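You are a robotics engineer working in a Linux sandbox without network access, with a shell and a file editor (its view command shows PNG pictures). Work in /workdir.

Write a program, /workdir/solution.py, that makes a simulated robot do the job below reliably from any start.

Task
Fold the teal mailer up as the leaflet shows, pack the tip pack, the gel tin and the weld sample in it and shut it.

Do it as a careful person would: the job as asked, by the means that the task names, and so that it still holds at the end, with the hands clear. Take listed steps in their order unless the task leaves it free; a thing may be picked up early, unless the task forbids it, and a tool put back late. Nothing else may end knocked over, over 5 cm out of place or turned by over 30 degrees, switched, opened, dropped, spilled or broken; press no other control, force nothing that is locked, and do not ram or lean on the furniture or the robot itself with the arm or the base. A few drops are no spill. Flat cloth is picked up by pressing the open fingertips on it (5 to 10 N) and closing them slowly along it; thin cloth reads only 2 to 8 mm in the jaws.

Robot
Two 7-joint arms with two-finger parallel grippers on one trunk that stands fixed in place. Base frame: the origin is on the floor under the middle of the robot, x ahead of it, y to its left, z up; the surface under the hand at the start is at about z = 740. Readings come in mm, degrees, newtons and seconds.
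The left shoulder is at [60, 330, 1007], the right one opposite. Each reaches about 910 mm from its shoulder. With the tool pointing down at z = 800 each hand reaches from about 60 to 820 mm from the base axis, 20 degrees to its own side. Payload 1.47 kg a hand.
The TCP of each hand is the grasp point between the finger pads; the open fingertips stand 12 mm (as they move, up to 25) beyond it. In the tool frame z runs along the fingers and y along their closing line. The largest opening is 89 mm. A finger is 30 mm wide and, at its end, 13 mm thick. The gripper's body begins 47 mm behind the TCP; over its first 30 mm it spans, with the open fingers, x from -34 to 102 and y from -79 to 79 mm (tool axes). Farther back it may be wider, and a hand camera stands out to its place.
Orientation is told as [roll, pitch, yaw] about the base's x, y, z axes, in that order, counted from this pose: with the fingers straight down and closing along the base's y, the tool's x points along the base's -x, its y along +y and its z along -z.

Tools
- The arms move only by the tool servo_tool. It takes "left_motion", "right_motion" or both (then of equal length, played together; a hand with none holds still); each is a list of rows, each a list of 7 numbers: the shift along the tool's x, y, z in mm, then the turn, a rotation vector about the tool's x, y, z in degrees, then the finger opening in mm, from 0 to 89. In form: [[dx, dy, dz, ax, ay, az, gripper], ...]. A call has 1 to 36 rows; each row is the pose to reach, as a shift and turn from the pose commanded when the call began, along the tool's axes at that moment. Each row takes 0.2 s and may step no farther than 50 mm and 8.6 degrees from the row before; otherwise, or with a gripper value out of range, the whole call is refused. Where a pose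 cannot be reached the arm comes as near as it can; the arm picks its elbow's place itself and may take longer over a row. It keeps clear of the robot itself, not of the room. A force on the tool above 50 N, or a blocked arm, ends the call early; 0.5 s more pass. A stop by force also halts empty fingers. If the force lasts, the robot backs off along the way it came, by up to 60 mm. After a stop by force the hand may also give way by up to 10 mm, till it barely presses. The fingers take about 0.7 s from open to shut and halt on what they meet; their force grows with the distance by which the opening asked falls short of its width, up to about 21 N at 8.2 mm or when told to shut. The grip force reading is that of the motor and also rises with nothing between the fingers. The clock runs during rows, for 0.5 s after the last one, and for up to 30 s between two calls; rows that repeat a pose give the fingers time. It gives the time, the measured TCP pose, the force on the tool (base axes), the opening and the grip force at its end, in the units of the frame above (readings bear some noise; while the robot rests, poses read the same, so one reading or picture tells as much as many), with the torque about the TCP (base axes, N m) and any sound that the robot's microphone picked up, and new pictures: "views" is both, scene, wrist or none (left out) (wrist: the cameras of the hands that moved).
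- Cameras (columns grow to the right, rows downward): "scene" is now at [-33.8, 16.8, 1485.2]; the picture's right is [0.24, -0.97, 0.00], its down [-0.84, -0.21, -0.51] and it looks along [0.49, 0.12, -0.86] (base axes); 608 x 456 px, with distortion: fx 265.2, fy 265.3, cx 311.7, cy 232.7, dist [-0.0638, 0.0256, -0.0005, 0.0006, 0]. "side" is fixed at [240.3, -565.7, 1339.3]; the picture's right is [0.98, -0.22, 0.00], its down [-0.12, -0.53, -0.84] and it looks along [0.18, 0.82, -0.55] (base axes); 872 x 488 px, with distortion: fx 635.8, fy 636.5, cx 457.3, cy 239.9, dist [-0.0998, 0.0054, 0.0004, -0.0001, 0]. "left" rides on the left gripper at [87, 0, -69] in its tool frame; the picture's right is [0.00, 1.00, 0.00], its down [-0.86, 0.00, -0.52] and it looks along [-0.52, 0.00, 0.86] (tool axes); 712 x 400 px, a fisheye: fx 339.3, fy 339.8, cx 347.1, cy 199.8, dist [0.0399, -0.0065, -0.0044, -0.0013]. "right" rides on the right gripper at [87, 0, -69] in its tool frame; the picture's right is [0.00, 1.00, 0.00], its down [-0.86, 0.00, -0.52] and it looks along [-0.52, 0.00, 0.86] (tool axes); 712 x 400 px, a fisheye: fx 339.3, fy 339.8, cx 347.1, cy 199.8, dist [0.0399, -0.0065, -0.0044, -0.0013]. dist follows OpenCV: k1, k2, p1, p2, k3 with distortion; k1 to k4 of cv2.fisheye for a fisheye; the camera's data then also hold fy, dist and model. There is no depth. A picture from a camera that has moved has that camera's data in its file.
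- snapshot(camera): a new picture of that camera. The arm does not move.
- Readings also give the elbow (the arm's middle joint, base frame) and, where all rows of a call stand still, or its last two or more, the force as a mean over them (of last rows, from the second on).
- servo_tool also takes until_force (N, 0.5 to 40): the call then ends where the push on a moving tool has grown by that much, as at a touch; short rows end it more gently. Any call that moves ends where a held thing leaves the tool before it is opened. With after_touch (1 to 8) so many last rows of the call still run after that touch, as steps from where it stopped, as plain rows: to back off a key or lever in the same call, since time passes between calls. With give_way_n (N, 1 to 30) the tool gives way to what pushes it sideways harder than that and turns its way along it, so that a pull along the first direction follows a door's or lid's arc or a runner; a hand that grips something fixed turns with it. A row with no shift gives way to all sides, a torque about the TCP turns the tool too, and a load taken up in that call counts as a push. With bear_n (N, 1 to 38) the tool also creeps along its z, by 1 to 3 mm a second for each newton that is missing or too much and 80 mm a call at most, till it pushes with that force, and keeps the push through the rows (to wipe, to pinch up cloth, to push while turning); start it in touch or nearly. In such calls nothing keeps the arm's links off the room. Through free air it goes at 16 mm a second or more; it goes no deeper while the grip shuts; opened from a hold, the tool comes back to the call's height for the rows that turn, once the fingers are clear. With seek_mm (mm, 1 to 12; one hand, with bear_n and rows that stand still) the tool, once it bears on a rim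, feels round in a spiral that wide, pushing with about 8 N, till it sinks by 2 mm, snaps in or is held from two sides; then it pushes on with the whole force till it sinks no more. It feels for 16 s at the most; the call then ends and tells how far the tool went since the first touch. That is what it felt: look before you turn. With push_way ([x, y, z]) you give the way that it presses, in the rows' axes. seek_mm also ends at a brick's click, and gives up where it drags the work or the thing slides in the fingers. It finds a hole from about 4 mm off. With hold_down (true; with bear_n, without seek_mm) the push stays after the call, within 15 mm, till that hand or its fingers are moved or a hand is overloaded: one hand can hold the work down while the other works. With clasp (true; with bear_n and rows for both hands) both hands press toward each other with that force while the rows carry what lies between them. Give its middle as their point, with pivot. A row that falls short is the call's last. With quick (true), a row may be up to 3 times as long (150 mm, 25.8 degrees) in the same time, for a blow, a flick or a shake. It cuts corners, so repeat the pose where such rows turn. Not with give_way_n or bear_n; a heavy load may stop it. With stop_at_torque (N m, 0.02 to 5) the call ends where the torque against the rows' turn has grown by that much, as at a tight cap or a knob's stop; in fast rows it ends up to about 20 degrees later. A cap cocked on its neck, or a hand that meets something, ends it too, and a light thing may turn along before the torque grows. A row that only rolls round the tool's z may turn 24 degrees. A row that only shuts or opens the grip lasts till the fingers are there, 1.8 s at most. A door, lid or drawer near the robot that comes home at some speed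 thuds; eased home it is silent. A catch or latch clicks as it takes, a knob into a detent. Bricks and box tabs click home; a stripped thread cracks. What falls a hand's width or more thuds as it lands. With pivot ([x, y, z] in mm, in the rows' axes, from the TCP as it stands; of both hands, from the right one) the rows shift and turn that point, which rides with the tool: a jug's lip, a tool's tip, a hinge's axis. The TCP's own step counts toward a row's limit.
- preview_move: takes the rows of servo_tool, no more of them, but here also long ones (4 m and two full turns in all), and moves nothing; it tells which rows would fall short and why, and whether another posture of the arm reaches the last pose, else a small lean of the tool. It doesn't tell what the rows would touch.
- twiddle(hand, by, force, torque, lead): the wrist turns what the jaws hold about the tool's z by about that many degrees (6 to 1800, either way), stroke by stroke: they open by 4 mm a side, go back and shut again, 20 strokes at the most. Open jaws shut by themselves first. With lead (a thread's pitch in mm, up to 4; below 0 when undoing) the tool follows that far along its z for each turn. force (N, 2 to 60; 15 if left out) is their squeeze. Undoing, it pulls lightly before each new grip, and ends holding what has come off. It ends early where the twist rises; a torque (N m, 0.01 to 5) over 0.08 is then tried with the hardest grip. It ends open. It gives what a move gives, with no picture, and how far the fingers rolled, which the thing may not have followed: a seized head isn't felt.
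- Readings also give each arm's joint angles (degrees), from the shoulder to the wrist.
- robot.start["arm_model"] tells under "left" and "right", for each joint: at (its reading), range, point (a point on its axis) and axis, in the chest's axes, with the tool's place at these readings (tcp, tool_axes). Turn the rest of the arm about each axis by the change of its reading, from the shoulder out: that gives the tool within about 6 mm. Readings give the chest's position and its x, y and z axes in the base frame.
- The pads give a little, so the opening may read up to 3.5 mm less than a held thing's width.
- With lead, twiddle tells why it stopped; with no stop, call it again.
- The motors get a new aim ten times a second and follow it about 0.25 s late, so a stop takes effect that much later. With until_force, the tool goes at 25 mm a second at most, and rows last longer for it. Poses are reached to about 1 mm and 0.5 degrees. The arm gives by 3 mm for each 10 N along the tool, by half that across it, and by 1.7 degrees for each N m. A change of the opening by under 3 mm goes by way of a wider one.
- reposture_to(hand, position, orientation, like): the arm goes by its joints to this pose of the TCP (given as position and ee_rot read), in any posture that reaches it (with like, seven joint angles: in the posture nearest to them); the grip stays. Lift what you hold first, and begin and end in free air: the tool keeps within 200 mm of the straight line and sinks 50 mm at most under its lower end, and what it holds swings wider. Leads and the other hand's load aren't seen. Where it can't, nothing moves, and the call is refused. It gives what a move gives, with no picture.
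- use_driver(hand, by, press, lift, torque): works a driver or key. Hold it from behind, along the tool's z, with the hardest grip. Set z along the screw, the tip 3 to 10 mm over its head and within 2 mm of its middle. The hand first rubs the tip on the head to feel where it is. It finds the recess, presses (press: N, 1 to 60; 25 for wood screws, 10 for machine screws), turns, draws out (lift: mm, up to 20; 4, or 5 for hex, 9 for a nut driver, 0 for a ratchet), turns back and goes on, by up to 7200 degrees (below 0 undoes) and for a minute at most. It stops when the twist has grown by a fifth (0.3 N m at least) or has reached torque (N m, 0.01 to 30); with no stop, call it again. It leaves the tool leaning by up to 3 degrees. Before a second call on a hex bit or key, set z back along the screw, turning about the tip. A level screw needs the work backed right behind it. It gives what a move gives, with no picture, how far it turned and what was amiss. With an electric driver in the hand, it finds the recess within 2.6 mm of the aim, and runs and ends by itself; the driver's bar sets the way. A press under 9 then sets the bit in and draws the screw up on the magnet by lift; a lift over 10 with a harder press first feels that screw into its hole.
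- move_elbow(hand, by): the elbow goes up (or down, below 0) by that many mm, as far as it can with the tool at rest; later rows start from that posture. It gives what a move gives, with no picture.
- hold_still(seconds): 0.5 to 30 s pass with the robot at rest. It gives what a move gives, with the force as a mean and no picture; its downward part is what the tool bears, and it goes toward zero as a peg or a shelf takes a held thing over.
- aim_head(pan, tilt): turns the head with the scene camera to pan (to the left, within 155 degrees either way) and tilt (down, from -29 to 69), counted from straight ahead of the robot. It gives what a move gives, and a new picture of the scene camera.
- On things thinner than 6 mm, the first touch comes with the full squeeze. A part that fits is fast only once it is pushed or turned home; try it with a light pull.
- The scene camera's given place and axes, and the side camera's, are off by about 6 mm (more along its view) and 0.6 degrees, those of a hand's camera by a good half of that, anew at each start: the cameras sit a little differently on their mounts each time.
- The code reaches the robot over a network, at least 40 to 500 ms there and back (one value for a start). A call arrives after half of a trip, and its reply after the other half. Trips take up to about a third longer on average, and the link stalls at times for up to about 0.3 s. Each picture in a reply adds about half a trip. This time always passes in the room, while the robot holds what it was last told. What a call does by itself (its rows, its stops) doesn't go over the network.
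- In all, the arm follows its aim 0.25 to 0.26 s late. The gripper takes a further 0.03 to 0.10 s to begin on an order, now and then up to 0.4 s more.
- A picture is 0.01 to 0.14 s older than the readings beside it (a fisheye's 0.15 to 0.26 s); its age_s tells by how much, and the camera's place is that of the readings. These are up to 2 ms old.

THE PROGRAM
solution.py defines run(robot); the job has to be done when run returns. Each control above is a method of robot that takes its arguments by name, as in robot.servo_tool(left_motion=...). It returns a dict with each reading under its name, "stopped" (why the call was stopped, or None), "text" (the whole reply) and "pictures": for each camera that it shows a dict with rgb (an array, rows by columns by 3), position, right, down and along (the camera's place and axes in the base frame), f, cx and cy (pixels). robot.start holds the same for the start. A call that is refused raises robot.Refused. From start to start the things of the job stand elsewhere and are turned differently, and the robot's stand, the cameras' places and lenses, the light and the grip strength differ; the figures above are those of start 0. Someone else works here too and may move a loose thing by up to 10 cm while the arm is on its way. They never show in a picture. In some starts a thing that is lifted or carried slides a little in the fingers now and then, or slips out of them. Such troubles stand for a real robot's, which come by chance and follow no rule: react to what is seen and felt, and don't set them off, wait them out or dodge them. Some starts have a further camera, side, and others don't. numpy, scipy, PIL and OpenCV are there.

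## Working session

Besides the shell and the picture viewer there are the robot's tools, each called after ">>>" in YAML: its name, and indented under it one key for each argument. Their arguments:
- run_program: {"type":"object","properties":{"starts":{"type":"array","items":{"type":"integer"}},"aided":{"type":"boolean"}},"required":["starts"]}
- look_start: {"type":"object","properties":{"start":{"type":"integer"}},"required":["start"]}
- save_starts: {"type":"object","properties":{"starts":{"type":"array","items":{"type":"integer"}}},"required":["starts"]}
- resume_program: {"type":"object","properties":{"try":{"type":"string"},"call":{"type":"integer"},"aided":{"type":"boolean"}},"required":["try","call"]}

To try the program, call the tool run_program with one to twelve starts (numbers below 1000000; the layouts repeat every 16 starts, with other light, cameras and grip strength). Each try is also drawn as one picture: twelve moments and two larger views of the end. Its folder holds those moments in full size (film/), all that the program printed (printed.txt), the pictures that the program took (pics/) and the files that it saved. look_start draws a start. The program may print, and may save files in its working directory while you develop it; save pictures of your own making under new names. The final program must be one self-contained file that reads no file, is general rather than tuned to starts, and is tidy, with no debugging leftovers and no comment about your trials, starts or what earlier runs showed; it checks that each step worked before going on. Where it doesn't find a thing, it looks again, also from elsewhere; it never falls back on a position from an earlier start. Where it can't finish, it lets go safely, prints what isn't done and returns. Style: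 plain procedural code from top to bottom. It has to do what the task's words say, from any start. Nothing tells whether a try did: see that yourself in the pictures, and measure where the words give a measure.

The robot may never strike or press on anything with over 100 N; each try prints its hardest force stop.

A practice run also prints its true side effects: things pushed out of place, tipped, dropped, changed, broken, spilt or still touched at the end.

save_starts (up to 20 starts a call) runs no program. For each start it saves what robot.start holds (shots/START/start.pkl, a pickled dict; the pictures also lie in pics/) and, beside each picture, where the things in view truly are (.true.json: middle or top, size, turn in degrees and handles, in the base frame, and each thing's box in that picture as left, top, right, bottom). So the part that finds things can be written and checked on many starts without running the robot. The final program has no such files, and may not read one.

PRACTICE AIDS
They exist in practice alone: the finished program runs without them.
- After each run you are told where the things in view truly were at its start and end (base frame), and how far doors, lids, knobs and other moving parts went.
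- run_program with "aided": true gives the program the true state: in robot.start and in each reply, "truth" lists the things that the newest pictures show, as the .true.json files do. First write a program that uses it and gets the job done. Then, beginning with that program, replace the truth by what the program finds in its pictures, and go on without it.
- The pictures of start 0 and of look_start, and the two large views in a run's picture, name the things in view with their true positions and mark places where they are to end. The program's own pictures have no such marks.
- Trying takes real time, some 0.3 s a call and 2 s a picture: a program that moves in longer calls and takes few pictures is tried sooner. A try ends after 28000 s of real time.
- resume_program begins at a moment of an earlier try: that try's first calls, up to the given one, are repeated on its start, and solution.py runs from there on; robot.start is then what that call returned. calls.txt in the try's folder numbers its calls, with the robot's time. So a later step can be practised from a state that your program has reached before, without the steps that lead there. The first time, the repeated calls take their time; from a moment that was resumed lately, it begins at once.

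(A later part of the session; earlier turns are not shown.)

>>> run_program:
  starts: [144,145,146,147,148,149]
  aided: true

```text
start 144: the program ran to its end; ended at 862 s after 376 calls; force stops 1, the hardest at 50 N; side effects: none; picture: runs/070_start144/film.png
truly, at the start (base frame, mm): teal mailer middle [403.0, 233.0, 741.0], turned -86.0 degrees; tip pack middle [325.0, -50.0, 748.0], turned 165.0 degrees; teal mailer inside top [407.0, 234.0, 743.0], turned -86.0 degrees; gel tin middle [529.0, 3.0, 749.0], turned -124.0 degrees; weld sample middle [588.0, -79.0, 749.0], turned 147.0 degrees; teal mailer left back ear middle [474.0, 351.0, 741.0], turned to 0.0 degrees (shut 90.0, open 0.0); teal mailer left wall top middle [392.0, 388.0, 741.0], turned to -0.0 degrees (shut 90.0, open 0.0); teal mailer left outer wall middle [394.0, 356.0, 741.0], turned to -0.0 degrees (shut 90.0, open 0.0); teal mailer left inner wall middle [389.0, 419.0, 741.0], turned to -0.0 degrees (shut 90.0, open 0.0); teal mailer left lid wing middle [555.0, 348.0, 741.0], turned to 0.0 degrees (shut 90.0, open 0.0); teal mailer left front ear middle [316.0, 340.0, 741.0], turned to -0.0 degrees (shut 90.0, open 0.0); teal mailer back wall middle [483.0, 239.0, 741.0], turned to -0.0 degrees (shut 90.0, open 0.0); teal mailer right inner wall middle [416.0, 48.0, 741.0], turned to -0.0 degrees (shut 90.0, open 0.0); teal mailer lid middle [562.0, 245.0, 741.0], turned to -0.0 degrees (shut 90.0, open 0.0); teal mailer front wall middle [323.0, 228.0, 741.0], turned to 0.0 degrees (shut 90.0, open 0.0); teal mailer right wall top middle [414.0, 79.0, 741.0], turned to -0.0 degrees (shut 90.0, open 0.0)
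truly, at the end (base frame, mm): teal mailer middle [369.0, 230.0, 741.0], turned -107.0 degrees; tip pack middle [325.0, -50.0, 748.0], turned 165.0 degrees; teal mailer inside top [372.0, 229.0, 743.0], turned -107.0 degrees; gel tin middle [529.0, 3.0, 749.0], turned -124.0 degrees; weld sample middle [588.0, -79.0, 749.0], turned 147.0 degrees; teal mailer left lid wing middle [458.0, 310.0, 849.0], turned to 0.1 degrees (shut 90.0, open 0.0); teal mailer tuck flap middle [434.0, 210.0, 924.0], turned to 1.2 degrees (shut 90.0, open 0.0); practice torch middle [417.0, 670.0, 801.0], turned -90.0 degrees; teal mailer left front ear middle [340.0, 352.0, 770.0], turned to -34.1 degrees (shut 90.0, open 0.0); teal mailer lid middle [428.0, 212.0, 849.0], turned to 0.6 degrees (shut 90.0, open 0.0); teal mailer left inner wall middle [423.0, 408.0, 742.0], turned to -0.1 degrees (shut 90.0, open 0.0); teal mailer left back ear middle [451.0, 322.0, 769.0], turned to 6.3 degrees (shut 90.0, open 0.0); teal mailer left wall top middle [414.0, 378.0, 742.0], turned to -0.0 degrees (shut 90.0, open 0.0); teal mailer left outer wall middle [404.0, 347.0, 742.0], turned to 0.3 degrees (shut 90.0, open 0.0); teal mailer front wall middle [321.0, 244.0, 770.0], turned to 92.7 degrees (shut 90.0, open 0.0); teal mailer right lid wing middle [398.0, 113.0, 849.0], turned to 0.4 degrees (shut 90.0, open 0.0)
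truly, parts that move: teal mailer left back ear turns from 90 (shut) to 0 (open) degrees: 0 at the start, -24.1 to 14.8 on the way, 6.3 at the end; teal mailer left wall top turns from 90 (shut) to 0 (open) degrees: -0 at the start, -0 to 0.1 on the way, -0 at the end; teal mailer left outer wall turns from 90 (shut) to 0 (open) degrees: -0 at the start, -0 to 0.9 on the way, 0.3 at the end; teal mailer left inner wall turns from 90 (shut) to 0 (open) degrees: -0 at the start, -0.1 to -0 on the way, -0.1 at the end; teal mailer left lid wing turns from 90 (shut) to 0 (open) degrees: 0 at the start, 0 to 0.1 on the way, 0.1 at the end; teal mailer left front ear turns from 90 (shut) to 0 (open) degrees: -0 at the start, -65.9 to -0 on the way, -34.1 at the end; teal mailer back wall turns from 90 (shut) to 0 (open) degrees: -0 at the start, -0 to 146.6 on the way, 84.2 at the end; teal mailer right inner wall turns from 90 (shut) to 0 (open) degrees: -0 at the start, -0 to 0.5 on the way, 0.4 at the end
Trouble with turning the left ears in: stopped in row 9 (right hand): the force on the tool passed its limit at 50 N (the readings are from after the stop); the commanded pose is now the measured one.
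Trouble with turning the left ears in: something is under the holding hand.
Trouble with turning the left ears in: something is under the holding hand.
Trouble with turning the left ears in: something is under the holding hand.
Not done: turning the left ears in, and whatever comes after it.

start 145: the program ran to its end; ended at 1714 s after 934 calls; force stops 0; side effects: none; picture: runs/070_start145/film.png
truly, at the start (base frame, mm): teal mailer middle [438.0, 93.0, 741.0], turned -6.0 degrees; tip pack middle [375.0, -129.0, 748.0], turned 112.0 degrees; teal mailer inside top [438.0, 97.0, 743.0], turned -6.0 degrees; gel tin middle [412.0, -229.0, 749.0], turned -172.0 degrees; weld sample middle [469.0, -102.0, 749.0], turned 88.0 degrees; teal mailer back wall middle [446.0, 174.0, 741.0], turned to -0.0 degrees (shut 90.0, open 0.0); teal mailer front wall middle [430.0, 14.0, 741.0], turned to 0.0 degrees (shut 90.0, open 0.0); teal mailer right back ear middle [558.0, 161.0, 741.0], turned to 0.0 degrees (shut 90.0, open 0.0); teal mailer left back ear middle [334.0, 184.0, 741.0], turned to 0.0 degrees (shut 90.0, open 0.0); teal mailer lid middle [454.0, 252.0, 741.0], turned to -0.0 degrees (shut 90.0, open 0.0); teal mailer right outer wall middle [560.0, 81.0, 741.0], turned to -0.0 degrees (shut 90.0, open 0.0); teal mailer left outer wall middle [316.0, 106.0, 741.0], turned to -0.0 degrees (shut 90.0, open 0.0); teal mailer right wall top middle [592.0, 78.0, 741.0], turned to -0.0 degrees (shut 90.0, open 0.0); teal mailer right front ear middle [542.0, 3.0, 741.0], turned to -0.0 degrees (shut 90.0, open 0.0); teal mailer right lid wing middle [557.0, 242.0, 741.0], turned to 0.0 degrees (shut 90.0, open 0.0); teal mailer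 left wall top middle [284.0, 109.0, 741.0], turned to -0.0 degrees (shut 90.0, open 0.0)
truly, at the end (base frame, mm): teal mailer middle [384.0, 254.0, 741.0], turned -106.0 degrees; tip pack middle [385.0, 258.0, 751.0], turned 158.0 degrees; teal mailer inside top [388.0, 253.0, 743.0], turned -106.0 degrees; gel tin middle [374.0, 213.0, 752.0], turned -35.0 degrees; weld sample middle [397.0, 300.0, 752.0], turned 152.0 degrees; practice torch middle [366.0, 570.0, 801.0], turned -90.0 degrees; teal mailer left wall top middle [408.0, 341.0, 800.0], turned to 82.3 degrees (shut 90.0, open 0.0); teal mailer left front ear middle [379.0, 349.0, 771.0], turned to 89.4 degrees (shut 90.0, open 0.0); teal mailer left lid wing middle [407.0, 333.0, 776.0], turned to 90.0 degrees (shut 90.0, open 0.0); teal mailer left outer wall middle [409.0, 344.0, 771.0], turned to 89.6 degrees (shut 90.0, open 0.0); teal mailer left inner wall middle [407.0, 337.0, 772.0], turned to 96.9 degrees (shut 90.0, open 0.0); teal mailer left back ear middle [436.0, 333.0, 769.0], turned to 89.5 degrees (shut 90.0, open 0.0); teal mailer lid middle [384.0, 254.0, 797.0], turned to 91.3 degrees (shut 90.0, open 0.0); teal mailer front wall middle [332.0, 269.0, 770.0], turned to 85.7 degrees (shut 90.0, open 0.0); teal mailer tuck flap middle [337.0, 268.0, 769.0], turned to 88.1 degrees (shut 90.0, open 0.0); teal mailer back wall middle [433.0, 240.0, 771.0], turned to 91.3 degrees (shut 90.0, open 0.0)
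truly, parts that move: teal mailer back wall turns from 90 (shut) to 0 (open) degrees: -0 at the start, -0.1 to 146.7 on the way, 91.3 at the end; teal mailer front wall turns from 90 (shut) to 0 (open) degrees: 0 at the start, 0 to 148.4 on the way, 85.7 at the end; teal mailer right back ear turns from 90 (shut) to 0 (open) degrees: 0 at the start, -24.3 to 145.2 on the way, 89.5 at the end; teal mailer left back ear turns from 90 (shut) to 0 (open) degrees: 0 at the start, -24.3 to 145.4 on the way, 89.5 at the end; teal mailer lid turns from 90 (shut) to 0 (open) degrees: -0 at the start, -3.3 to 91.3 on the way, 91.3 at the end; teal mailer right outer wall turns from 90 (shut) to 0 (open) degrees: -0 at the start, -0.8 to 90.6 on the way, 89.5 at the end; teal mailer left outer wall turns from 90 (shut) to 0 (open) degrees: -0 at the start, -0.1 to 90.5 on the way, 89.6 at the end; teal mailer right wall top turns from 90 (shut) to 0 (open) degrees: -0 at the start, -0.5 to 92.4 on the way, 84.8 at the end
Trouble with packing the tip pack: forced.
Trouble with packing the gel tin: forced.
Trouble with packing the weld sample: forced.
The mailer is folded, packed and shut.

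start 146: the program ran to its end; ended at 1786 s after 915 calls; force stops 0; side effects: none; picture: runs/070_start146/film.png
truly, at the start (base frame, mm): teal mailer middle [339.0, 163.0, 741.0], turned -103.0 degrees; tip pack middle [440.0, -152.0, 748.0], turned 7.0 degrees; teal mailer inside top [343.0, 163.0, 743.0], turned -103.0 degrees; gel tin middle [531.0, -38.0, 749.0], turned 91.0 degrees; weld sample middle [264.0, -149.0, 749.0], turned 100.0 degrees; teal mailer left back ear middle [441.0, 256.0, 741.0], turned to 0.0 degrees (shut 90.0, open 0.0); teal mailer right lid wing middle [472.0, 28.0, 741.0], turned to 0.0 degrees (shut 90.0, open 0.0); teal mailer left outer wall middle [366.0, 283.0, 741.0], turned to -0.0 degrees (shut 90.0, open 0.0); teal mailer back wall middle [418.0, 146.0, 741.0], turned to -0.0 degrees (shut 90.0, open 0.0); teal mailer right back ear middle [392.0, 36.0, 741.0], turned to 0.0 degrees (shut 90.0, open 0.0); teal mailer left wall top middle [373.0, 314.0, 741.0], turned to -0.0 degrees (shut 90.0, open 0.0); teal mailer left lid wing middle [518.0, 229.0, 741.0], turned to 0.0 degrees (shut 90.0, open 0.0); teal mailer right inner wall middle [298.0, -18.0, 741.0], turned to -0.0 degrees (shut 90.0, open 0.0); teal mailer left inner wall middle [380.0, 345.0, 741.0], turned to -0.0 degrees (shut 90.0, open 0.0); teal mailer lid middle [495.0, 128.0, 741.0], turned to -0.0 degrees (shut 90.0, open 0.0); teal mailer right wall top middle [305.0, 12.0, 741.0], turned to -0.0 degrees (shut 90.0, open 0.0)
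truly, at the end (base frame, mm): teal mailer middle [370.0, 249.0, 741.0], turned -110.0 degrees; tip pack middle [347.0, 209.0, 751.0], turned 158.0 degrees; teal mailer inside top [373.0, 248.0, 743.0], turned -110.0 degrees; gel tin middle [370.0, 248.0, 752.0], turned 151.0 degrees; weld sample middle [382.0, 290.0, 752.0], turned 160.0 degrees; teal mailer left wall top middle [401.0, 334.0, 800.0], turned to 79.4 degrees (shut 90.0, open 0.0); practice torch middle [367.0, 620.0, 801.0], turned -90.0 degrees; teal mailer left front ear middle [373.0, 344.0, 769.0], turned to 89.4 degrees (shut 90.0, open 0.0); teal mailer left lid wing middle [399.0, 325.0, 776.0], turned to 93.2 degrees (shut 90.0, open 0.0); teal mailer left outer wall middle [402.0, 337.0, 771.0], turned to 89.6 degrees (shut 90.0, open 0.0); teal mailer left inner wall middle [400.0, 330.0, 773.0], turned to 99.8 degrees (shut 90.0, open 0.0); teal mailer left back ear middle [428.0, 324.0, 769.0], turned to 89.5 degrees (shut 90.0, open 0.0); teal mailer lid middle [370.0, 249.0, 797.0], turned to 91.3 degrees (shut 90.0, open 0.0); teal mailer front wall middle [321.0, 267.0, 770.0], turned to 89.0 degrees (shut 90.0, open 0.0); teal mailer tuck flap middle [324.0, 266.0, 769.0], turned to 88.2 degrees (shut 90.0, open 0.0); teal mailer back wall middle [417.0, 231.0, 771.0], turned to 91.3 degrees (shut 90.0, open 0.0)
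truly, parts that move: teal mailer left back ear turns from 90 (shut) to 0 (open) degrees: 0 at the start, -26.1 to 143.5 on the way, 89.5 at the end; teal mailer right lid wing turns from 90 (shut) to 0 (open) degrees: 0 at the start, -0.2 to 160.7 on the way, 91.5 at the end; teal mailer left outer wall turns from 90 (shut) to 0 (open) degrees: -0 at the start, -0 to 90.9 on the way, 89.6 at the end; teal mailer back wall turns from 90 (shut) to 0 (open) degrees: -0 at the start, -0 to 147.3 on the way, 91.3 at the end; teal mailer right back ear turns from 90 (shut) to 0 (open) degrees: 0 at the start, -26.1 to 145.1 on the way, 89.5 at the end; teal mailer left wall top turns from 90 (shut) to 0 (open) degrees: -0 at the start, -0 to 90.5 on the way, 79.4 at the end; teal mailer left lid wing turns from 90 (shut) to 0 (open) degrees: 0 at the start, 0 to 164.6 on the way, 93.2 at the end; teal mailer right inner wall turns from 90 (shut) to 0 (open) degrees: -0 at the start, -7.7 to 112.2 on the way, 95.1 at the end
Trouble with packing the tip pack: forced.
Trouble with packing the gel tin: forced.
Trouble with packing the weld sample: forced.
Trouble with folding the lid's left wing: a finger met the side wall.
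The mailer is folded, packed and shut.

start 147: the program ran to its end; ended at 1879 s after 1070 calls; force stops 0; side effects: none; picture: runs/070_start147/film.png
truly, at the start (base frame, mm): teal mailer middle [418.0, 141.0, 741.0], turned -127.0 degrees; tip pack middle [567.0, -114.0, 748.0], turned -78.0 degrees; teal mailer inside top [422.0, 139.0, 743.0], turned -127.0 degrees; gel tin middle [341.0, -183.0, 749.0], turned 98.0 degrees; weld sample middle [468.0, -142.0, 749.0], turned -24.0 degrees; teal mailer back wall middle [483.0, 92.0, 741.0], turned to -0.0 degrees (shut 90.0, open 0.0); teal mailer front wall middle [355.0, 190.0, 741.0], turned to 0.0 degrees (shut 90.0, open 0.0); teal mailer left outer wall middle [493.0, 239.0, 741.0], turned to -0.0 degrees (shut 90.0, open 0.0); teal mailer left back ear middle [550.0, 183.0, 741.0], turned to 0.0 degrees (shut 90.0, open 0.0); teal mailer left front ear middle [424.0, 279.0, 741.0], turned to -0.0 degrees (shut 90.0, open 0.0); teal mailer left wall top middle [513.0, 264.0, 741.0], turned to -0.0 degrees (shut 90.0, open 0.0); teal mailer right outer wall middle [344.0, 44.0, 741.0], turned to -0.0 degrees (shut 90.0, open 0.0); teal mailer right back ear middle [413.0, 4.0, 741.0], turned to 0.0 degrees (shut 90.0, open 0.0); teal mailer lid middle [545.0, 45.0, 741.0], turned to -0.0 degrees (shut 90.0, open 0.0); teal mailer right front ear middle [287.0, 100.0, 741.0], turned to -0.0 degrees (shut 90.0, open 0.0); teal mailer left inner wall middle [532.0, 289.0, 741.0], turned to -0.0 degrees (shut 90.0, open 0.0)
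truly, at the end (base frame, mm): teal mailer middle [418.0, 261.0, 741.0], turned -105.0 degrees; tip pack middle [430.0, 302.0, 751.0], turned -15.0 degrees; teal mailer inside top [422.0, 260.0, 743.0], turned -105.0 degrees; gel tin middle [408.0, 220.0, 752.0], turned 152.0 degrees; weld sample middle [417.0, 262.0, 752.0], turned -15.0 degrees; teal mailer left wall top middle [441.0, 348.0, 800.0], turned to 77.3 degrees (shut 90.0, open 0.0); practice torch middle [466.0, 620.0, 801.0], turned -90.0 degrees; teal mailer left front ear middle [410.0, 356.0, 772.0], turned to 89.4 degrees (shut 90.0, open 0.0); teal mailer left lid wing middle [440.0, 340.0, 776.0], turned to 90.5 degrees (shut 90.0, open 0.0); teal mailer left outer wall middle [442.0, 351.0, 771.0], turned to 89.7 degrees (shut 90.0, open 0.0); teal mailer left inner wall middle [440.0, 344.0, 773.0], turned to 101.8 degrees (shut 90.0, open 0.0); teal mailer left back ear middle [469.0, 341.0, 769.0], turned to 89.5 degrees (shut 90.0, open 0.0); teal mailer lid middle [419.0, 261.0, 797.0], turned to 91.3 degrees (shut 90.0, open 0.0); teal mailer front wall middle [365.0, 275.0, 770.0], turned to 82.9 degrees (shut 90.0, open 0.0); teal mailer tuck flap middle [371.0, 273.0, 769.0], turned to 88.0 degrees (shut 90.0, open 0.0); teal mailer back wall middle [468.0, 248.0, 771.0], turned to 91.3 degrees (shut 90.0, open 0.0)
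truly, parts that move: teal mailer back wall turns from 90 (shut) to 0 (open) degrees: -0 at the start, -0 to 145.8 on the way, 91.3 at the end; teal mailer front wall turns from 90 (shut) to 0 (open) degrees: 0 at the start, 0 to 147.3 on the way, 82.9 at the end; teal mailer left outer wall turns from 90 (shut) to 0 (open) degrees: -0 at the start, -0.1 to 90.5 on the way, 89.7 at the end; teal mailer left back ear turns from 90 (shut) to 0 (open) degrees: 0 at the start, -21.6 to 144.1 on the way, 89.5 at the end; teal mailer left front ear turns from 90 (shut) to 0 (open) degrees: -0 at the start, -29 to 153.2 on the way, 89.4 at the end; teal mailer left wall top turns from 90 (shut) to 0 (open) degrees: -0 at the start, -0.8 to 85.6 on the way, 77.3 at the end; teal mailer right outer wall turns from 90 (shut) to 0 (open) degrees: -0 at the start, -0.1 to 90.5 on the way, 89.5 at the end; teal mailer right back ear turns from 90 (shut) to 0 (open) degrees: 0 at the start, -21.6 to 144.9 on the way, 89.5 at the end
Trouble with packing the tip pack: forced.
Trouble with packing the gel tin: forced.
Trouble with packing the weld sample: forced.
Trouble with packing the weld sample: the weld sample lies too near the box.
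Trouble with packing the weld sample: the weld sample lies too near the box.
Trouble with shutting the lid: the lid stands at 47 degrees.
The mailer is folded, packed and shut.

start 148: the program ran to its end; ended at 1477 s after 852 calls; force stops 0; side effects: none; picture: runs/070_start148/film.png
truly, at the start (base frame, mm): teal mailer middle [413.0, 117.0, 741.0], turned -61.0 degrees; tip pack middle [434.0, -178.0, 748.0], turned 100.0 degrees; teal mailer inside top [416.0, 119.0, 743.0], turned -61.0 degrees; gel tin middle [403.0, -300.0, 749.0], turned -118.0 degrees; weld sample middle [608.0, -246.0, 749.0], turned -131.0 degrees; teal mailer back wall middle [483.0, 157.0, 741.0], turned to -0.0 degrees (shut 90.0, open 0.0); teal mailer left back ear middle [426.0, 254.0, 741.0], turned to 0.0 degrees (shut 90.0, open 0.0); teal mailer left outer wall middle [353.0, 224.0, 741.0], turned to -0.0 degrees (shut 90.0, open 0.0); teal mailer lid middle [552.0, 196.0, 741.0], turned to -0.0 degrees (shut 90.0, open 0.0); teal mailer front wall middle [343.0, 78.0, 741.0], turned to 0.0 degrees (shut 90.0, open 0.0); teal mailer left wall top middle [337.0, 252.0, 741.0], turned to -0.0 degrees (shut 90.0, open 0.0); teal mailer left lid wing middle [501.0, 285.0, 741.0], turned to 0.0 degrees (shut 90.0, open 0.0); teal mailer left front ear middle [289.0, 176.0, 741.0], turned to -0.0 degrees (shut 90.0, open 0.0); teal mailer right back ear middle [537.0, 58.0, 741.0], turned to 0.0 degrees (shut 90.0, open 0.0); teal mailer right outer wall middle [473.0, 10.0, 741.0], turned to -0.0 degrees (shut 90.0, open 0.0); teal mailer left inner wall middle [321.0, 279.0, 741.0], turned to -0.0 degrees (shut 90.0, open 0.0)
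truly, at the end (base frame, mm): teal mailer middle [361.0, 375.0, 741.0], turned -94.0 degrees; tip pack middle [363.0, 351.0, 751.0], turned 170.0 degrees; teal mailer inside top [365.0, 375.0, 743.0], turned -94.0 degrees; gel tin middle [358.0, 355.0, 769.0], turned -5.0 degrees; weld sample middle [608.0, -246.0, 749.0], turned -131.0 degrees; teal mailer tuck flap middle [420.0, 371.0, 924.0], turned to 1.0 degrees (shut 90.0, open 0.0); teal mailer left lid wing middle [426.0, 474.0, 849.0], turned to 0.0 degrees (shut 90.0, open 0.0); teal mailer lid middle [419.0, 371.0, 849.0], turned to 5.2 degrees (shut 90.0, open 0.0); practice torch middle [417.0, 520.0, 801.0], turned -90.0 degrees; teal mailer left wall top middle [367.0, 465.0, 800.0], turned to 82.9 degrees (shut 90.0, open 0.0); teal mailer right lid wing middle [412.0, 268.0, 849.0], turned to 0.3 degrees (shut 90.0, open 0.0); teal mailer left back ear middle [399.0, 463.0, 771.0], turned to 89.4 degrees (shut 90.0, open 0.0); teal mailer left inner wall middle [367.0, 461.0, 772.0], turned to 96.3 degrees (shut 90.0, open 0.0); teal mailer left outer wall middle [367.0, 469.0, 771.0], turned to 89.5 degrees (shut 90.0, open 0.0); teal mailer left front ear middle [335.0, 467.0, 771.0], turned to 89.4 degrees (shut 90.0, open 0.0); teal mailer back wall middle [415.0, 371.0, 771.0], turned to 83.8 degrees (shut 90.0, open 0.0)
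truly, parts that move: teal mailer back wall turns from 90 (shut) to 0 (open) degrees: -0 at the start, -0 to 146.6 on the way, 83.8 at the end; teal mailer left back ear turns from 90 (shut) to 0 (open) degrees: 0 at the start, -23.8 to 145.3 on the way, 89.4 at the end; teal mailer left outer wall turns from 90 (shut) to 0 (open) degrees: -0 at the start, -0.1 to 90.9 on the way, 89.5 at the end; teal mailer lid turns from 90 (shut) to 0 (open) degrees: -0 at the start, -0.1 to 11.8 on the way, 5.2 at the end; teal mailer front wall turns from 90 (shut) to 0 (open) degrees: 0 at the start, 0 to 147.1 on the way, 84.8 at the end; teal mailer left wall top turns from 90 (shut) to 0 (open) degrees: -0 at the start, -0 to 88.4 on the way, 82.9 at the end; teal mailer left lid wing turns from 90 (shut) to 0 (open) degrees: 0 at the start, 0 to 0.1 on the way, 0 at the end; teal mailer left front ear turns from 90 (shut) to 0 (open) degrees: -0 at the start, -28.2 to 149.8 on the way, 89.4 at the end
Trouble with packing the tip pack: forced.
Trouble with packing the tip pack: the mailer has moved.
Trouble with packing the tip pack: the right hand cannot reach its place.
Trouble with packing the gel tin: forced.
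Trouble with packing the gel tin: the right hand cannot reach its place.
Trouble with packing the gel tin: the gel tin is not to be seen.
Trouble with packing the gel tin: the gel tin is not to be seen.
Not done: packing the gel tin, and whatever comes after it.

start 149: the program ran to its end; ended at 890 s after 444 calls; force stops 0; side effects: none; picture: runs/070_start149/film.png
truly, at the start (base frame, mm): teal mailer middle [478.0, 233.0, 741.0], turned -109.0 degrees; tip pack middle [380.0, -85.0, 748.0], turned 45.0 degrees; teal mailer inside top [482.0, 232.0, 743.0], turned -109.0 degrees; gel tin middle [481.0, -25.0, 749.0], turned -89.0 degrees; weld sample middle [571.0, -97.0, 749.0], turned -123.0 degrees; teal mailer right inner wall middle [419.0, 56.0, 741.0], turned to -0.0 degrees (shut 90.0, open 0.0); teal mailer right wall top middle [429.0, 86.0, 741.0], turned to -0.0 degrees (shut 90.0, open 0.0); teal mailer right back ear middle [517.0, 101.0, 741.0], turned to 0.0 degrees (shut 90.0, open 0.0); teal mailer right outer wall middle [439.0, 117.0, 741.0], turned to -0.0 degrees (shut 90.0, open 0.0); teal mailer left wall top middle [527.0, 380.0, 741.0], turned to -0.0 degrees (shut 90.0, open 0.0); teal mailer left outer wall middle [517.0, 349.0, 741.0], turned to -0.0 degrees (shut 90.0, open 0.0); teal mailer left inner wall middle [537.0, 410.0, 741.0], turned to -0.0 degrees (shut 90.0, open 0.0); teal mailer left front ear middle [439.0, 365.0, 741.0], turned to -0.0 degrees (shut 90.0, open 0.0); teal mailer right lid wing middle [597.0, 84.0, 741.0], turned to 0.0 degrees (shut 90.0, open 0.0); teal mailer left back ear middle [589.0, 314.0, 741.0], turned to 0.0 degrees (shut 90.0, open 0.0); teal mailer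 right front ear middle [367.0, 151.0, 741.0], turned to -0.0 degrees (shut 90.0, open 0.0)
truly, at the end (base frame, mm): teal mailer middle [437.0, 267.0, 742.0], turned -95.0 degrees; tip pack middle [380.0, -85.0, 748.0], turned 45.0 degrees; teal mailer inside top [441.0, 267.0, 743.0], turned -95.0 degrees; gel tin middle [481.0, -25.0, 749.0], turned -89.0 degrees; weld sample middle [571.0, -97.0, 749.0], turned -123.0 degrees; teal mailer tuck flap middle [508.0, 261.0, 902.0], turned to 1.1 degrees (shut 90.0, open 0.0); teal mailer left lid wing middle [532.0, 363.0, 828.0], turned to 0.1 degrees (shut 90.0, open 0.0); teal mailer left front ear middle [379.0, 382.0, 766.0], turned to -32.1 degrees (shut 90.0, open 0.0); practice torch middle [467.0, 670.0, 801.0], turned -90.0 degrees; teal mailer left inner wall middle [454.0, 453.0, 742.0], turned to -0.0 degrees (shut 90.0, open 0.0); teal mailer lid middle [523.0, 260.0, 828.0], turned to 60.6 degrees (shut 90.0, open 0.0); teal mailer left wall top middle [451.0, 422.0, 742.0], turned to -0.0 degrees (shut 90.0, open 0.0); teal mailer left outer wall middle [448.0, 389.0, 742.0], turned to 0.2 degrees (shut 90.0, open 0.0); teal mailer left back ear middle [520.0, 373.0, 758.0], turned to -4.6 degrees (shut 90.0, open 0.0); teal mailer front wall middle [380.0, 272.0, 770.0], turned to 79.0 degrees (shut 90.0, open 0.0); teal mailer back wall middle [511.0, 261.0, 760.0], turned to 40.5 degrees (shut 90.0, open 0.0)
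truly, parts that move: teal mailer right inner wall turns from 90 (shut) to 0 (open) degrees: -0 at the start, -0 to 0.5 on the way, 0.3 at the end; teal mailer right wall top turns from 90 (shut) to 0 (open) degrees: -0 at the start, -0.5 to -0 on the way, -0.4 at the end; teal mailer right back ear turns from 90 (shut) to 0 (open) degrees: 0 at the start, -20.5 to 0.4 on the way, -4.7 at the end; teal mailer right outer wall turns from 90 (shut) to 0 (open) degrees: -0 at the start, -0 to 0.8 on the way, 0.2 at the end; teal mailer left wall top turns from 90 (shut) to 0 (open) degrees: -0 at the start, -0 to -0 on the way, -0 at the end; teal mailer left outer wall turns from 90 (shut) to 0 (open) degrees: -0 at the start, -0 to 3 on the way, 0.2 at the end; teal mailer left inner wall turns from 90 (shut) to 0 (open) degrees: -0 at the start, -0 to -0 on the way, -0 at the end; teal mailer left front ear turns from 90 (shut) to 0 (open) degrees: -0 at the start, -62.8 to -0 on the way, -32.1 at the end
Trouble with raising the front wall: the right hand cannot reach its place.
Trouble with turning the right ears in: something is under the holding hand.
Trouble with turning the right ears in: the right back ear stands at -12 degrees.
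Trouble with turning the right ears in: the right back ear stands at -6 degrees.
Trouble with turning the right ears in: the right back ear stands at -6 degrees.
Not done: turning the right ears in, and whatever comes after it.
```

```bash
cd /workdir && cat lg2 && cat src/e_fold.py
```

```text
#!/bin/bash
# lg2 RUN START FROM [TO] : compact log of one try between checkpoints
d=$(ls -d /workdir/runs/$(printf %03d $1)_start$2); sed -n "/${3:-.}/,/${4:-zzzz}/p" $d/log.txt | grep -v "hover<hover\|travel<hover .*[0-9] *$\|settle<" | sed -e "s/'//g; s/right /R /g; s/left /L /g; s/ wall//g; s/front/fr/g; s/back/bk/g; s/<achieve//; s/: /:/g; s/  */ /g; s/\[ /[/g; s/the force on the tool//; s/; the commanded.*//" | cut -c1-${W:-170}
# ---------------------------------------------------------------- holding the mailer

def outward(hand):
    return np.array([SIDE[hand], 0., 0.])


def facing(hand):
    """A camera side toward the front that the hand's wrist can take."""
    return (-0.36, -1, 0) if hand == 'left' else FRONT


def stands(fold, least, most=180):
    require(least <= now['mailer'][fold] <= most, f"the {fold} stands at {now['mailer'][fold]:.0f} degrees")


def press_on(hand, u, v, axes, opening=0., force=22.):
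    """Hold the card down with the fingertips."""
    low = min((axes @ [x, y, 0])[2] for x in (-13, 13) for y in (-opening / 2 - 6, opening / 2 + 6))
    touch = tips_at((u, v, CARD - low), axes, opening)
    move(hand, shifted(touch, 100 * UP), shifted(touch, 70 * UP))
    require(not move(hand, shifted(touch, 6 * UP), step=5, until_force=6), 'something is under the holding hand')
    move(hand, shifted(touch, -3 * UP), step=3)
    bear(hand, force, 3)
    now['mailer']['base'] = 0


def flap_holder(hand, u=132):
    """Where and how the hand holds its own side flap down."""
    return u * SIDE[hand], -19, leaning(18 * SIDE[hand], 9, (SIDE[hand], 0.5, 0)), 40


def base_holder(hand):
    """Where and how the hand holds the base down between the walls."""
    return 54 * SIDE[hand], -10, leaning(12 * SIDE[hand], 0, facing(hand)), 0


def hover_to_hold(hand, u, v, axes, opening, height=150, **options):
    hover(hand, tips_at((u, v, height), axes, opening), **options)


def lift_off(hand, height=150):
    opening = now[hand].opening + 8 * (now[hand].opening > 0)
    move(hand, now[hand]._replace(opening=opening), shifted(now[hand], height * UP, opening))


def wall_pinch(hand, lean, height, opening):
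    return tips_at((89.7 * SIDE[hand], -29, height), leaning(0, lean, FRONT), opening)


def pinch_wall(hand, lean):
    """Hold the box by its finished side wall."""
    move(hand, wall_pinch(hand, lean, 85, 30))
    require(not move(hand, wall_pinch(hand, lean, 35, 30), step=5, until_force=6), 'a finger met the side wall')
    move(hand, wall_pinch(hand, lean, 35, 15), wall_pinch(hand, lean, 35, 0))
    grip(hand, 0)
    require(6 < gap(hand) < 15, f'the {hand} wall is not in the fingers')
    bear(hand, 5)


def leave_wall(hand):
    grip(hand, 15, 30, 30)
    nudge(hand, 45 * UP, (100 * SIDE[hand], -20, 100))


def catch_edge(hand, edge, away, axes, opening, force):
    """Set the outer finger on the bench beside a free edge and press its pad on that edge.

    Returns the place that the pad is commanded to.
    """
    move(hand, pad_at(edge + 8 * away + 50 * UP, axes, opening, away))
    require(not move(hand, pad_at(edge + 8 * away + 4 * UP, axes, opening, away), step=5, until_force=6),
            'something lies beside the edge')
    settle(hand)
    nudge(hand, -4 * UP, step=2)
    bear(hand, 3, 1.2)
    for count, inward in enumerate((4, 4, 3, 2, 2, 2, 2, 2, 2)):
        nudge(hand, -inward * away - np.clip(1 - force_on(hand)[2] / 4, -0.3, 1) * UP, step=2)
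        if count and force_on(hand) @ away > force:
            return to_box(now[hand].tcp - pad_at((0, 0, 0), axes, opening, away).tcp + to_base((0, 0, 0)))
    raise Failed('the edge is not to be felt')


# ---------------------------------------------------------------- front wall, back wall and ears

def set_crease(hand):
    """Keep a wall pressed far over for a while, which lessens its spring-back."""
    for _ in range(2):
        bear(hand, 14, 1.5)
        wait(3)


def raise_front():
    """Tip the base up about the back crease to get hold of the front wall, then lay it down at the work place."""
    camera, back_hinge = (-1, 0, 0), np.array([45, 51.5, 0])
    axes, holder = leaning(0, -6, camera), (45, 80, leaning(-30, 15, -FRONT), 0)
    hover('right', pad_at((45, -118, 130), axes, 50, FRONT))
    hover_to_hold('left', *holder, elbow=35)
    look()
    if now['mailer']['front wall'] > 35:
        return
    press_on('left', *holder, 20)
    if now['mailer']['back wall'] < 7:
        pad = catch_edge('right', back_hinge + 161 * FRONT, FRONT, axes, 50, 7)
        radius = (pad - back_hinge) @ FRONT
        move('right', *(pad_at(polar(pad - radius * FRONT, FRONT, angle, radius), axes, 50, FRONT)
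                        for angle in range(2, 51, 2)))
        nudge('right', (0, -30, 10))

    axes, back_hinge = leaning(0, 0, camera), back_hinge + [0, 1.5, 0]
    move('right', *(pad_at((45, -119, z), axes, 89, FRONT) for z in (120, 18)))
    move('right', *(pad_at(polar(back_hinge, FRONT, angle, 158) - 22 * UP, axes, 89, FRONT)
                    for angle in range(15, 55, 3)))
    crease = polar(back_hinge, FRONT, 48, 103)
    move('right', tips_at(crease + [0, -1, 12], axes, 60),
         *(tips_at(crease + 6 * UP, axes, opening) for opening in (20, 0, 0, 0)), step=8)
    require(1.2 < gap('right') < 12, 'the front wall is not in the fingers')
    nudge('left', 120 * UP, (-80, 0, 160))
    now['mailer'].update({'front wall': 44, 'back wall': 19}, **now['work place'])
    move('right', *(tips_at((45, -66, z), leaning(0, 0, camera)) for z in (25, 5)), step=8, spin=2)
    grip('right', 15, 50, 50)
    nudge('right', (0, -10, 70), (0, -20, 130))
    look('base', 'front wall', 'back wall')
    stands('front wall', 30)


def fold_front():
    """Push the front wall far past upright, so that it springs back to upright."""
    hinge, holder = (60, -51.5, CARD / 2), (-54, 33, leaning(0, 20, -FRONT), 40)

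    def push(angle):
        axes = leaning(0, np.interp(angle, [60, 120], [0, -10]), (-1, 0, 0))
        return tips_at(face(hinge, FRONT, angle, 46) + np.interp(angle, [40, 90], [18, 9]) * FRONT, axes)

    hover_to_hold('left', *holder, elbow=35)
    hover('right', shifted(push(45), (0, -15, 95)))
    look('base', 'front wall', 'back wall')
    press_on('left', *holder)
    look('front wall')
    first = now['mailer']['front wall'] - 3
    move('right', *(shifted(push(first), (0, -18, z)) for z in (50, -4)))
    move('right', *(push(angle) for angle in np.linspace(first, 156, 12)))
    set_crease('right')
    move('right', *(push(angle) for angle in range(150, 59, -10)))
    nudge('right', (0, -15, 100))
    lift_off('left')
    now['mailer'].update({'front wall': 86, 'left front ear': -16, 'right front ear': -16})
    look('base', 'front wall', 'back wall')
    stands('front wall', 74)


def fold_back():
    """Raise the lid with the back wall, then slide down and push the wall far past upright."""
    hinge, flat = (30, 51.5, CARD / 2), -FRONT

    def push(place, angle):
        axes = leaning(-10, np.interp(angle, [30, 90], [0, 25]), (-1, 0, 0))
        return tips_at(np.maximum(place + 9 * flat, [-np.inf, -np.inf, 4]), axes)

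    def under_edge(angle):
        below = 25 * np.sin(np.radians(angle)) + max(0, 60 - angle) / 4
        return push(polar(hinge, flat, angle, 205) - below * UP, angle)

    def on_face(*places):
        return [push(face(hinge, flat, angle, radius), angle + 30 * (radius < 100)) for angle, radius in places]

    hover_to_hold('right', *flap_holder('right', 183))
    hover('left', raised(shifted(under_edge(20), 20 * flat), 280))
    look('base', 'back wall')
    press_on('right', *flap_holder('right', 183))
    look('back wall', 'lid')
    first = min(now['mailer']['back wall'], 60)
    move('left', raised(shifted(under_edge(first), 20 * flat), 200), shifted(under_edge(first), 20 * flat))
    move('left', *(under_edge(angle) for angle in np.linspace(first, 65, 10)))
    move('left', *on_face(*((angle, np.interp(angle, [70, 100], [178, 160])) for angle in range(70, 131, 5))))
    move('left', *on_face((120, 160), (110, 160), (105, 160)))
    move('left', *on_face((103, 85)), step=20)
    move('left', *on_face(*((angle, 85) for angle in range(105, 141, 5)), (141, 70), (143, 55), (148, 50), (150, 50)))
    set_crease('left')
    move('left', *on_face((140, 50), (130, 50), *((angle, 55) for angle in range(120, 79, -10)), (70, 65)))
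    nudge('left', (0, 40, 200))
    lift_off('right')
    now['mailer'].update({'back wall': 86, 'left back ear': -7, 'right back ear': -7})
    look('back wall', 'lid')
    stands('back wall', 74)


def push_ear(hand, end, first, last, height, axes_at):
    """Sweep an ear inward about its upright crease. `end` is -1 at the front and 1 at the back."""
    s = SIDE[hand]

    def push(angle):
        cos, sin = np.cos(np.radians(angle)), np.sin(np.radians(angle))
        radius = np.interp(angle, [40, 85, 95, 125], [42, 31, 31, 40])
        point = (s * (90 + radius * cos), end * (52.5 - radius * sin), height)
        return push_at(point, axes_at(angle), (-s * sin, -end * cos, 0))

    travel(hand, shifted(push(first), (20 * s, 0, 30)), 100)
    move(hand, *(push(angle) for angle in np.linspace(first, last, int(last - first) // 10 + 1)))
    wait(2)
    move(hand, *(push(angle) for angle in np.linspace(last, min(last, 95), 6)))
    nudge(hand, (25 * s, 0, 0), (60 * s, -10, 60), (60 * s, -10, 100))


def fold_ears(hand):
    """Turn both ears of the hand's side inward while the other hand holds the base."""
    s = SIDE[hand]
    back, front = f'{hand} back ear', f'{hand} front ear'
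    under_wing, behind = leaning(38 * s, 0, outward(hand)), leaning(25 * s, -21, facing(hand))
    hover_to_hold(OTHER[hand], *base_holder(OTHER[hand]), 170)
    hover(hand, tips_at((165 * s, 70, 100), under_wing))
    look(back, front)
    press_on(OTHER[hand], *base_holder(OTHER[hand]))
    if now['mailer'][back] < 25:
        push_ear(hand, 1, -30, 80, 22, lambda angle: under_wing)
        now['mailer'][back] = 42
    hover(hand, tips_at((170 * s, 0, 120), behind), elbow=35 if hand == 'right' else 0)
    look(back)
    if now['mailer'][back] < 76:
        push_ear(hand, 1, min(now['mailer'][back] - 25, 30), 148, 18, lambda angle: behind)
    if now['mailer'][front] < 76:
        push_ear(hand, -1, min(now['mailer'][front] - 22, 30), 148, 16,
                 lambda angle: leaning(s * np.interp(angle, [20, 90], [30, 15]), 0, facing(hand)))
    lift_off(OTHER[hand], 170)
    now['mailer'].update({back: 85, front: 85})
    look(back, front, 'front wall', 'back wall')
    stands(back, 68)
    stands(front, 70)


def square_walls():
    """Push the front and back walls upright again, so that the ears lie low for the side walls."""
    front, back = leaning(-15, 0, facing('left')), leaning(-10, 0, facing('left'))
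    hover_to_hold('right', *flap_holder('right', 183))
    hover('left', push_at((-60, -75, 130), front, -FRONT))
    look()
    press_on('right', *flap_holder('right', 183))
    move('left', push_at((-60, -75, 90), front, -FRONT), push_at((-60, -72, 42), front, -FRONT))
    move('left', push_at((-60, -47, 42), front, -FRONT), step=8)
    wait(2)
    move('left', push_at((-60, -70, 42), front, -FRONT), step=8)
    behind = on_panel('lid', 0, 260)[1] + 30
    move('left', shifted(now['left'], 100 * UP),
         *(push_at((-40, v, z), back, FRONT) for v, z in ((-60, 250), (behind, 250), (behind, 195))))
    move('left', push_at((-40, 33, 195), back, FRONT), step=15)
    wait(2)
    move('left', push_at((-40, 95, 195), back, FRONT), step=15)
    move('left', push_at((-40, 95, 260), back, FRONT), push_at((-170, 0, 260), back, FRONT))
    lift_off('right')
    look('front wall', 'back wall', 'lid')
    stands('front wall', 76)
    stands('back wall', 78)


# ---------------------------------------------------------------- side walls

def outer_pad(hand, u, z, lean, opening):
    return pad_at((u * SIDE[hand], -10, z), leaning(lean * SIDE[hand], 0, FRONT), opening, outward(hand))


def inner_pad(hand, u, z, lean, opening):
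    return pad_at((u * SIDE[hand], -10, z), leaning(lean * SIDE[hand], 0, FRONT), opening, -outward(hand))


def raise_side(hand):
    """Curl the side flap's end off the bench, get hold of it and stand the outer wall up."""
    away = outward(hand)

    def on_arc(hinge, angle, radius):
        u, _, z = polar(hinge, (1, 0, 0), angle, radius)
        return u, z

    pad = catch_edge(hand, 215 * away + [0, -10, 0], away, leaning(6 * SIDE[hand], 0, FRONT), 40, 4.5)
    hinge, radius = (153.2, 0, pad[2]), abs(pad[0]) - 153.2
    move(hand, *(outer_pad(hand, *on_arc(hinge, angle, radius), 6 + angle / 6, 40) for angle in range(3, 67, 3)))
    wait(2)
    move(hand, *(outer_pad(hand, *on_arc(hinge, angle, radius + slack), lean, 40)
                 for angle, slack, lean in ((62, 8, 17), (45, 14, 18), (25, 14, 20))),
         outer_pad(hand, 222, 8, 20, 40), step=10)
    move(hand, *(outer_pad(hand, u, z, 20, 40)
                 for u, z in ((203, 8), (192, 20), (182, 31), (172, 37), (166, 39))), step=8)
    move(hand, *(outer_pad(hand, 166, 39, 20, opening) for opening in (30, 20, 10, 0, 0, 0)))
    require(1.2 < gap(hand) < 7, f'the {hand} flap is not in the fingers')

    def holding(angle):
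        lean = np.interp(angle, [10, 90], [20, 5])
        return outer_pad(hand, *on_arc(polar((94.6, 0, CARD / 2), (1, 0, 0), angle, 58), 90 - lean, 33), lean, 0)

    move(hand, *(holding(angle) for angle in range(10, 96, 5)))
    wait(2)
    move(hand, *(holding(angle) for angle in range(90, 54, -5)))
    grip(hand, 16, 16)
    nudge(hand, 13 * away + 50 * UP, 55 * away + 50 * UP)
    now['mailer'].update({f'{hand} outer wall': 54, f'{hand} wall top': 13, f'{hand} inner wall': 3})


def bend_over(hand):
    """Push the side flap upright, tip its end over the ears and press the wall's top flat."""
    move(hand, *(inner_pad(hand, *place) for place in (
        (190, 125, 15, 10), (185, 76, 15, 10), (150, 74, 20, 30), (125, 78, 20, 40), (101, 80, 20, 50))), step=15)
    move(hand, *(inner_pad(hand, u, z, 20, 55) for u, z in ((91, 73), (86, 67), (84, 62))), step=3)
    bear(hand, 17)
    move(hand, *(inner_pad(hand, u, z, 20, 55) for u, z in ((82, 61), (70, 61), (55, 61))), step=4)


def lock_side(hand):
    """Pinch the inner wall against the outer one and stroke it down into its slot."""
    axes = leaning(0, 0, FRONT)
    move(hand, *(outer_pad(hand, *place) for place in (
        (97, 45, 20, 47), (97, 39, 12, 43), (98, 35, 3, 38), (100, 30, -7, 31))), step=5, spin=3)
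    move(hand, *(outer_pad(hand, 98, 29, -8, opening) for opening in (25, 19, 13, 7, 7)))
    move(hand, *[tips_at((90 * SIDE[hand], -10, 30), axes, 4)] * 2, spin=3)
    require(6 < gap(hand) < 16, f'the {hand} wall is not doubled in the fingers')
    height = measured(hand).tcp[2]
    for _ in range(10):
        if not now['clicks'] and force_on(hand)[2] < 32 and measured(hand).tcp[2] > height - 15:
            nudge(hand, -3 * UP, step=2)
    move(hand, *[measured(hand)._replace(opening=25)] * 2)
    move(hand, tips_at((90 * SIDE[hand], -10, 75), axes, 25))
    now['mailer'].update({f'{hand} outer wall': 90, f'{hand} wall top': 80, f'{hand} inner wall': 100})


def press_top(hand):
    """Press on the doubled wall, harder and harder till its tab clicks home."""
    move(hand, *[outer_pad(hand, 90, 75, 6, 0)] * 3)
    require(gap(hand) < 4 or now['clicks'], f'the {hand} wall has sprung open')
    move(hand, outer_pad(hand, 90, 63, 6, 0), step=5)
    bear(hand, 12)
    for force in (19, 26, 32):
        if not now['clicks']:
            bear(hand, force)
    move(hand, outer_pad(hand, 90, 90, 6, 0), outer_pad(hand, 130, 140, 6, 60))


def fold_side(hand):
    """Fold one side wall. The other hand holds its own flap, or its wall once that is done."""
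    other, outer, inner = OTHER[hand], f'{hand} outer wall', f'{hand} inner wall'
    if other in now['locked']:
        hover(other, wall_pinch(other, 0, 130, 30))
    else:
        hover_to_hold(other, *flap_holder(other))
    hover(hand, outer_pad(hand, 210, 140, 6, 40))
    look()
    if other in now['locked']:
        pinch_wall(other, 0)
    else:
        press_on(other, *flap_holder(other))
    look()
    if now['mailer'][outer] < 28:
        raise_side(hand)
        look(outer)
        stands(outer, 28)
    if now['mailer'][inner] < 45:
        bend_over(hand)
        lock_side(hand)
    elif now['mailer'][outer] < 80:
        move(hand, *(outer_pad(hand, u, z, 20, 60) for u, z in ((150, 110), (150, 32), (125, 38), (105, 45))), step=15)
        lock_side(hand)
    press_top(hand)
    if other in now['locked']:
        leave_wall(other)
    else:
        lift_off(other)
    look(outer)
    stands(outer, 75)
    require(now['clicks'], f'the tab of the {hand} wall did not click')
    now['locked'].add(hand)
```

```bash
cd /workdir && grep -n -E "checkpoint|PRINT" runs/070_start144/log.txt runs/070_start149/log.txt | cut -c1-220
```

```text
runs/070_start144/log.txt:39:== checkpoint survey 137.1 real 208 err [-0.3  0.3  0.2] {}
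runs/070_start144/log.txt:77:== checkpoint place_blank 194.5 real 334 err [ 0.3 -0.5  0.1] {}
runs/070_start144/log.txt:116:== checkpoint raise_front 283.9 real 493 err [ 0.1 -0.2  0.4] {}
runs/070_start144/log.txt:151:== checkpoint fold_front 368.1 real 637 err [-1.   0.2  0.7] {'left front ear': 18, 'right front ear': 18}
runs/070_start144/log.txt:186:== checkpoint fold_back 455.5 real 796 err [-0.7  0.1  0.1] {'left front ear': 18, 'right front ear': 18}
runs/070_start144/log.txt:224:== checkpoint fold_ears_right 558.0 real 984 err [-0.4  1.  -0.1] {'left front ear': 16}
runs/070_start144/log.txt:246:PRINT Trouble with turning the left ears in: stopped in row 9 (right hand): the force on the tool passed its limit at 50 N (the readings are from after the stop); the commanded pose is now t
runs/070_start144/log.txt:267:PRINT Trouble with turning the left ears in: something is under the holding hand.
runs/070_start144/log.txt:288:PRINT Trouble with turning the left ears in: something is under the holding hand.
runs/070_start144/log.txt:309:PRINT Trouble with turning the left ears in: something is under the holding hand.
runs/070_start144/log.txt:314:PRINT Not done: turning the left ears in, and whatever comes after it.
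runs/070_start149/log.txt:39:== checkpoint survey 122.7 real 185 err [0.1 0.  0.5] {}
runs/070_start149/log.txt:81:== checkpoint place_blank 173.2 real 309 err [-0.3  0.2 -0.4] {}
runs/070_start149/log.txt:112:PRINT Trouble with raising the front wall: the right hand cannot reach its place.
runs/070_start149/log.txt:158:== checkpoint raise_front 344.1 real 618 err [-0.1  0.6 -0.1] {}
runs/070_start149/log.txt:191:== checkpoint fold_front 414.6 real 739 err [-0.2  0.3 -0.4] {'left front ear': 16, 'right front ear': 15}
runs/070_start149/log.txt:226:== checkpoint fold_back 490.3 real 886 err [-0.2  0.9 -0.5] {'left front ear': 16, 'right front ear': 15}
runs/070_start149/log.txt:242:PRINT Trouble with turning the right ears in: something is under the holding hand.
runs/070_start149/log.txt:284:PRINT Trouble with turning the right ears in: the right back ear stands at -12 degrees.
runs/070_start149/log.txt:322:PRINT Trouble with turning the right ears in: the right back ear stands at -6 degrees.
runs/070_start149/log.txt:364:PRINT Trouble with turning the right ears in: the right back ear stands at -6 degrees.
runs/070_start149/log.txt:369:PRINT Not done: turning the right ears in, and whatever comes after it.
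```

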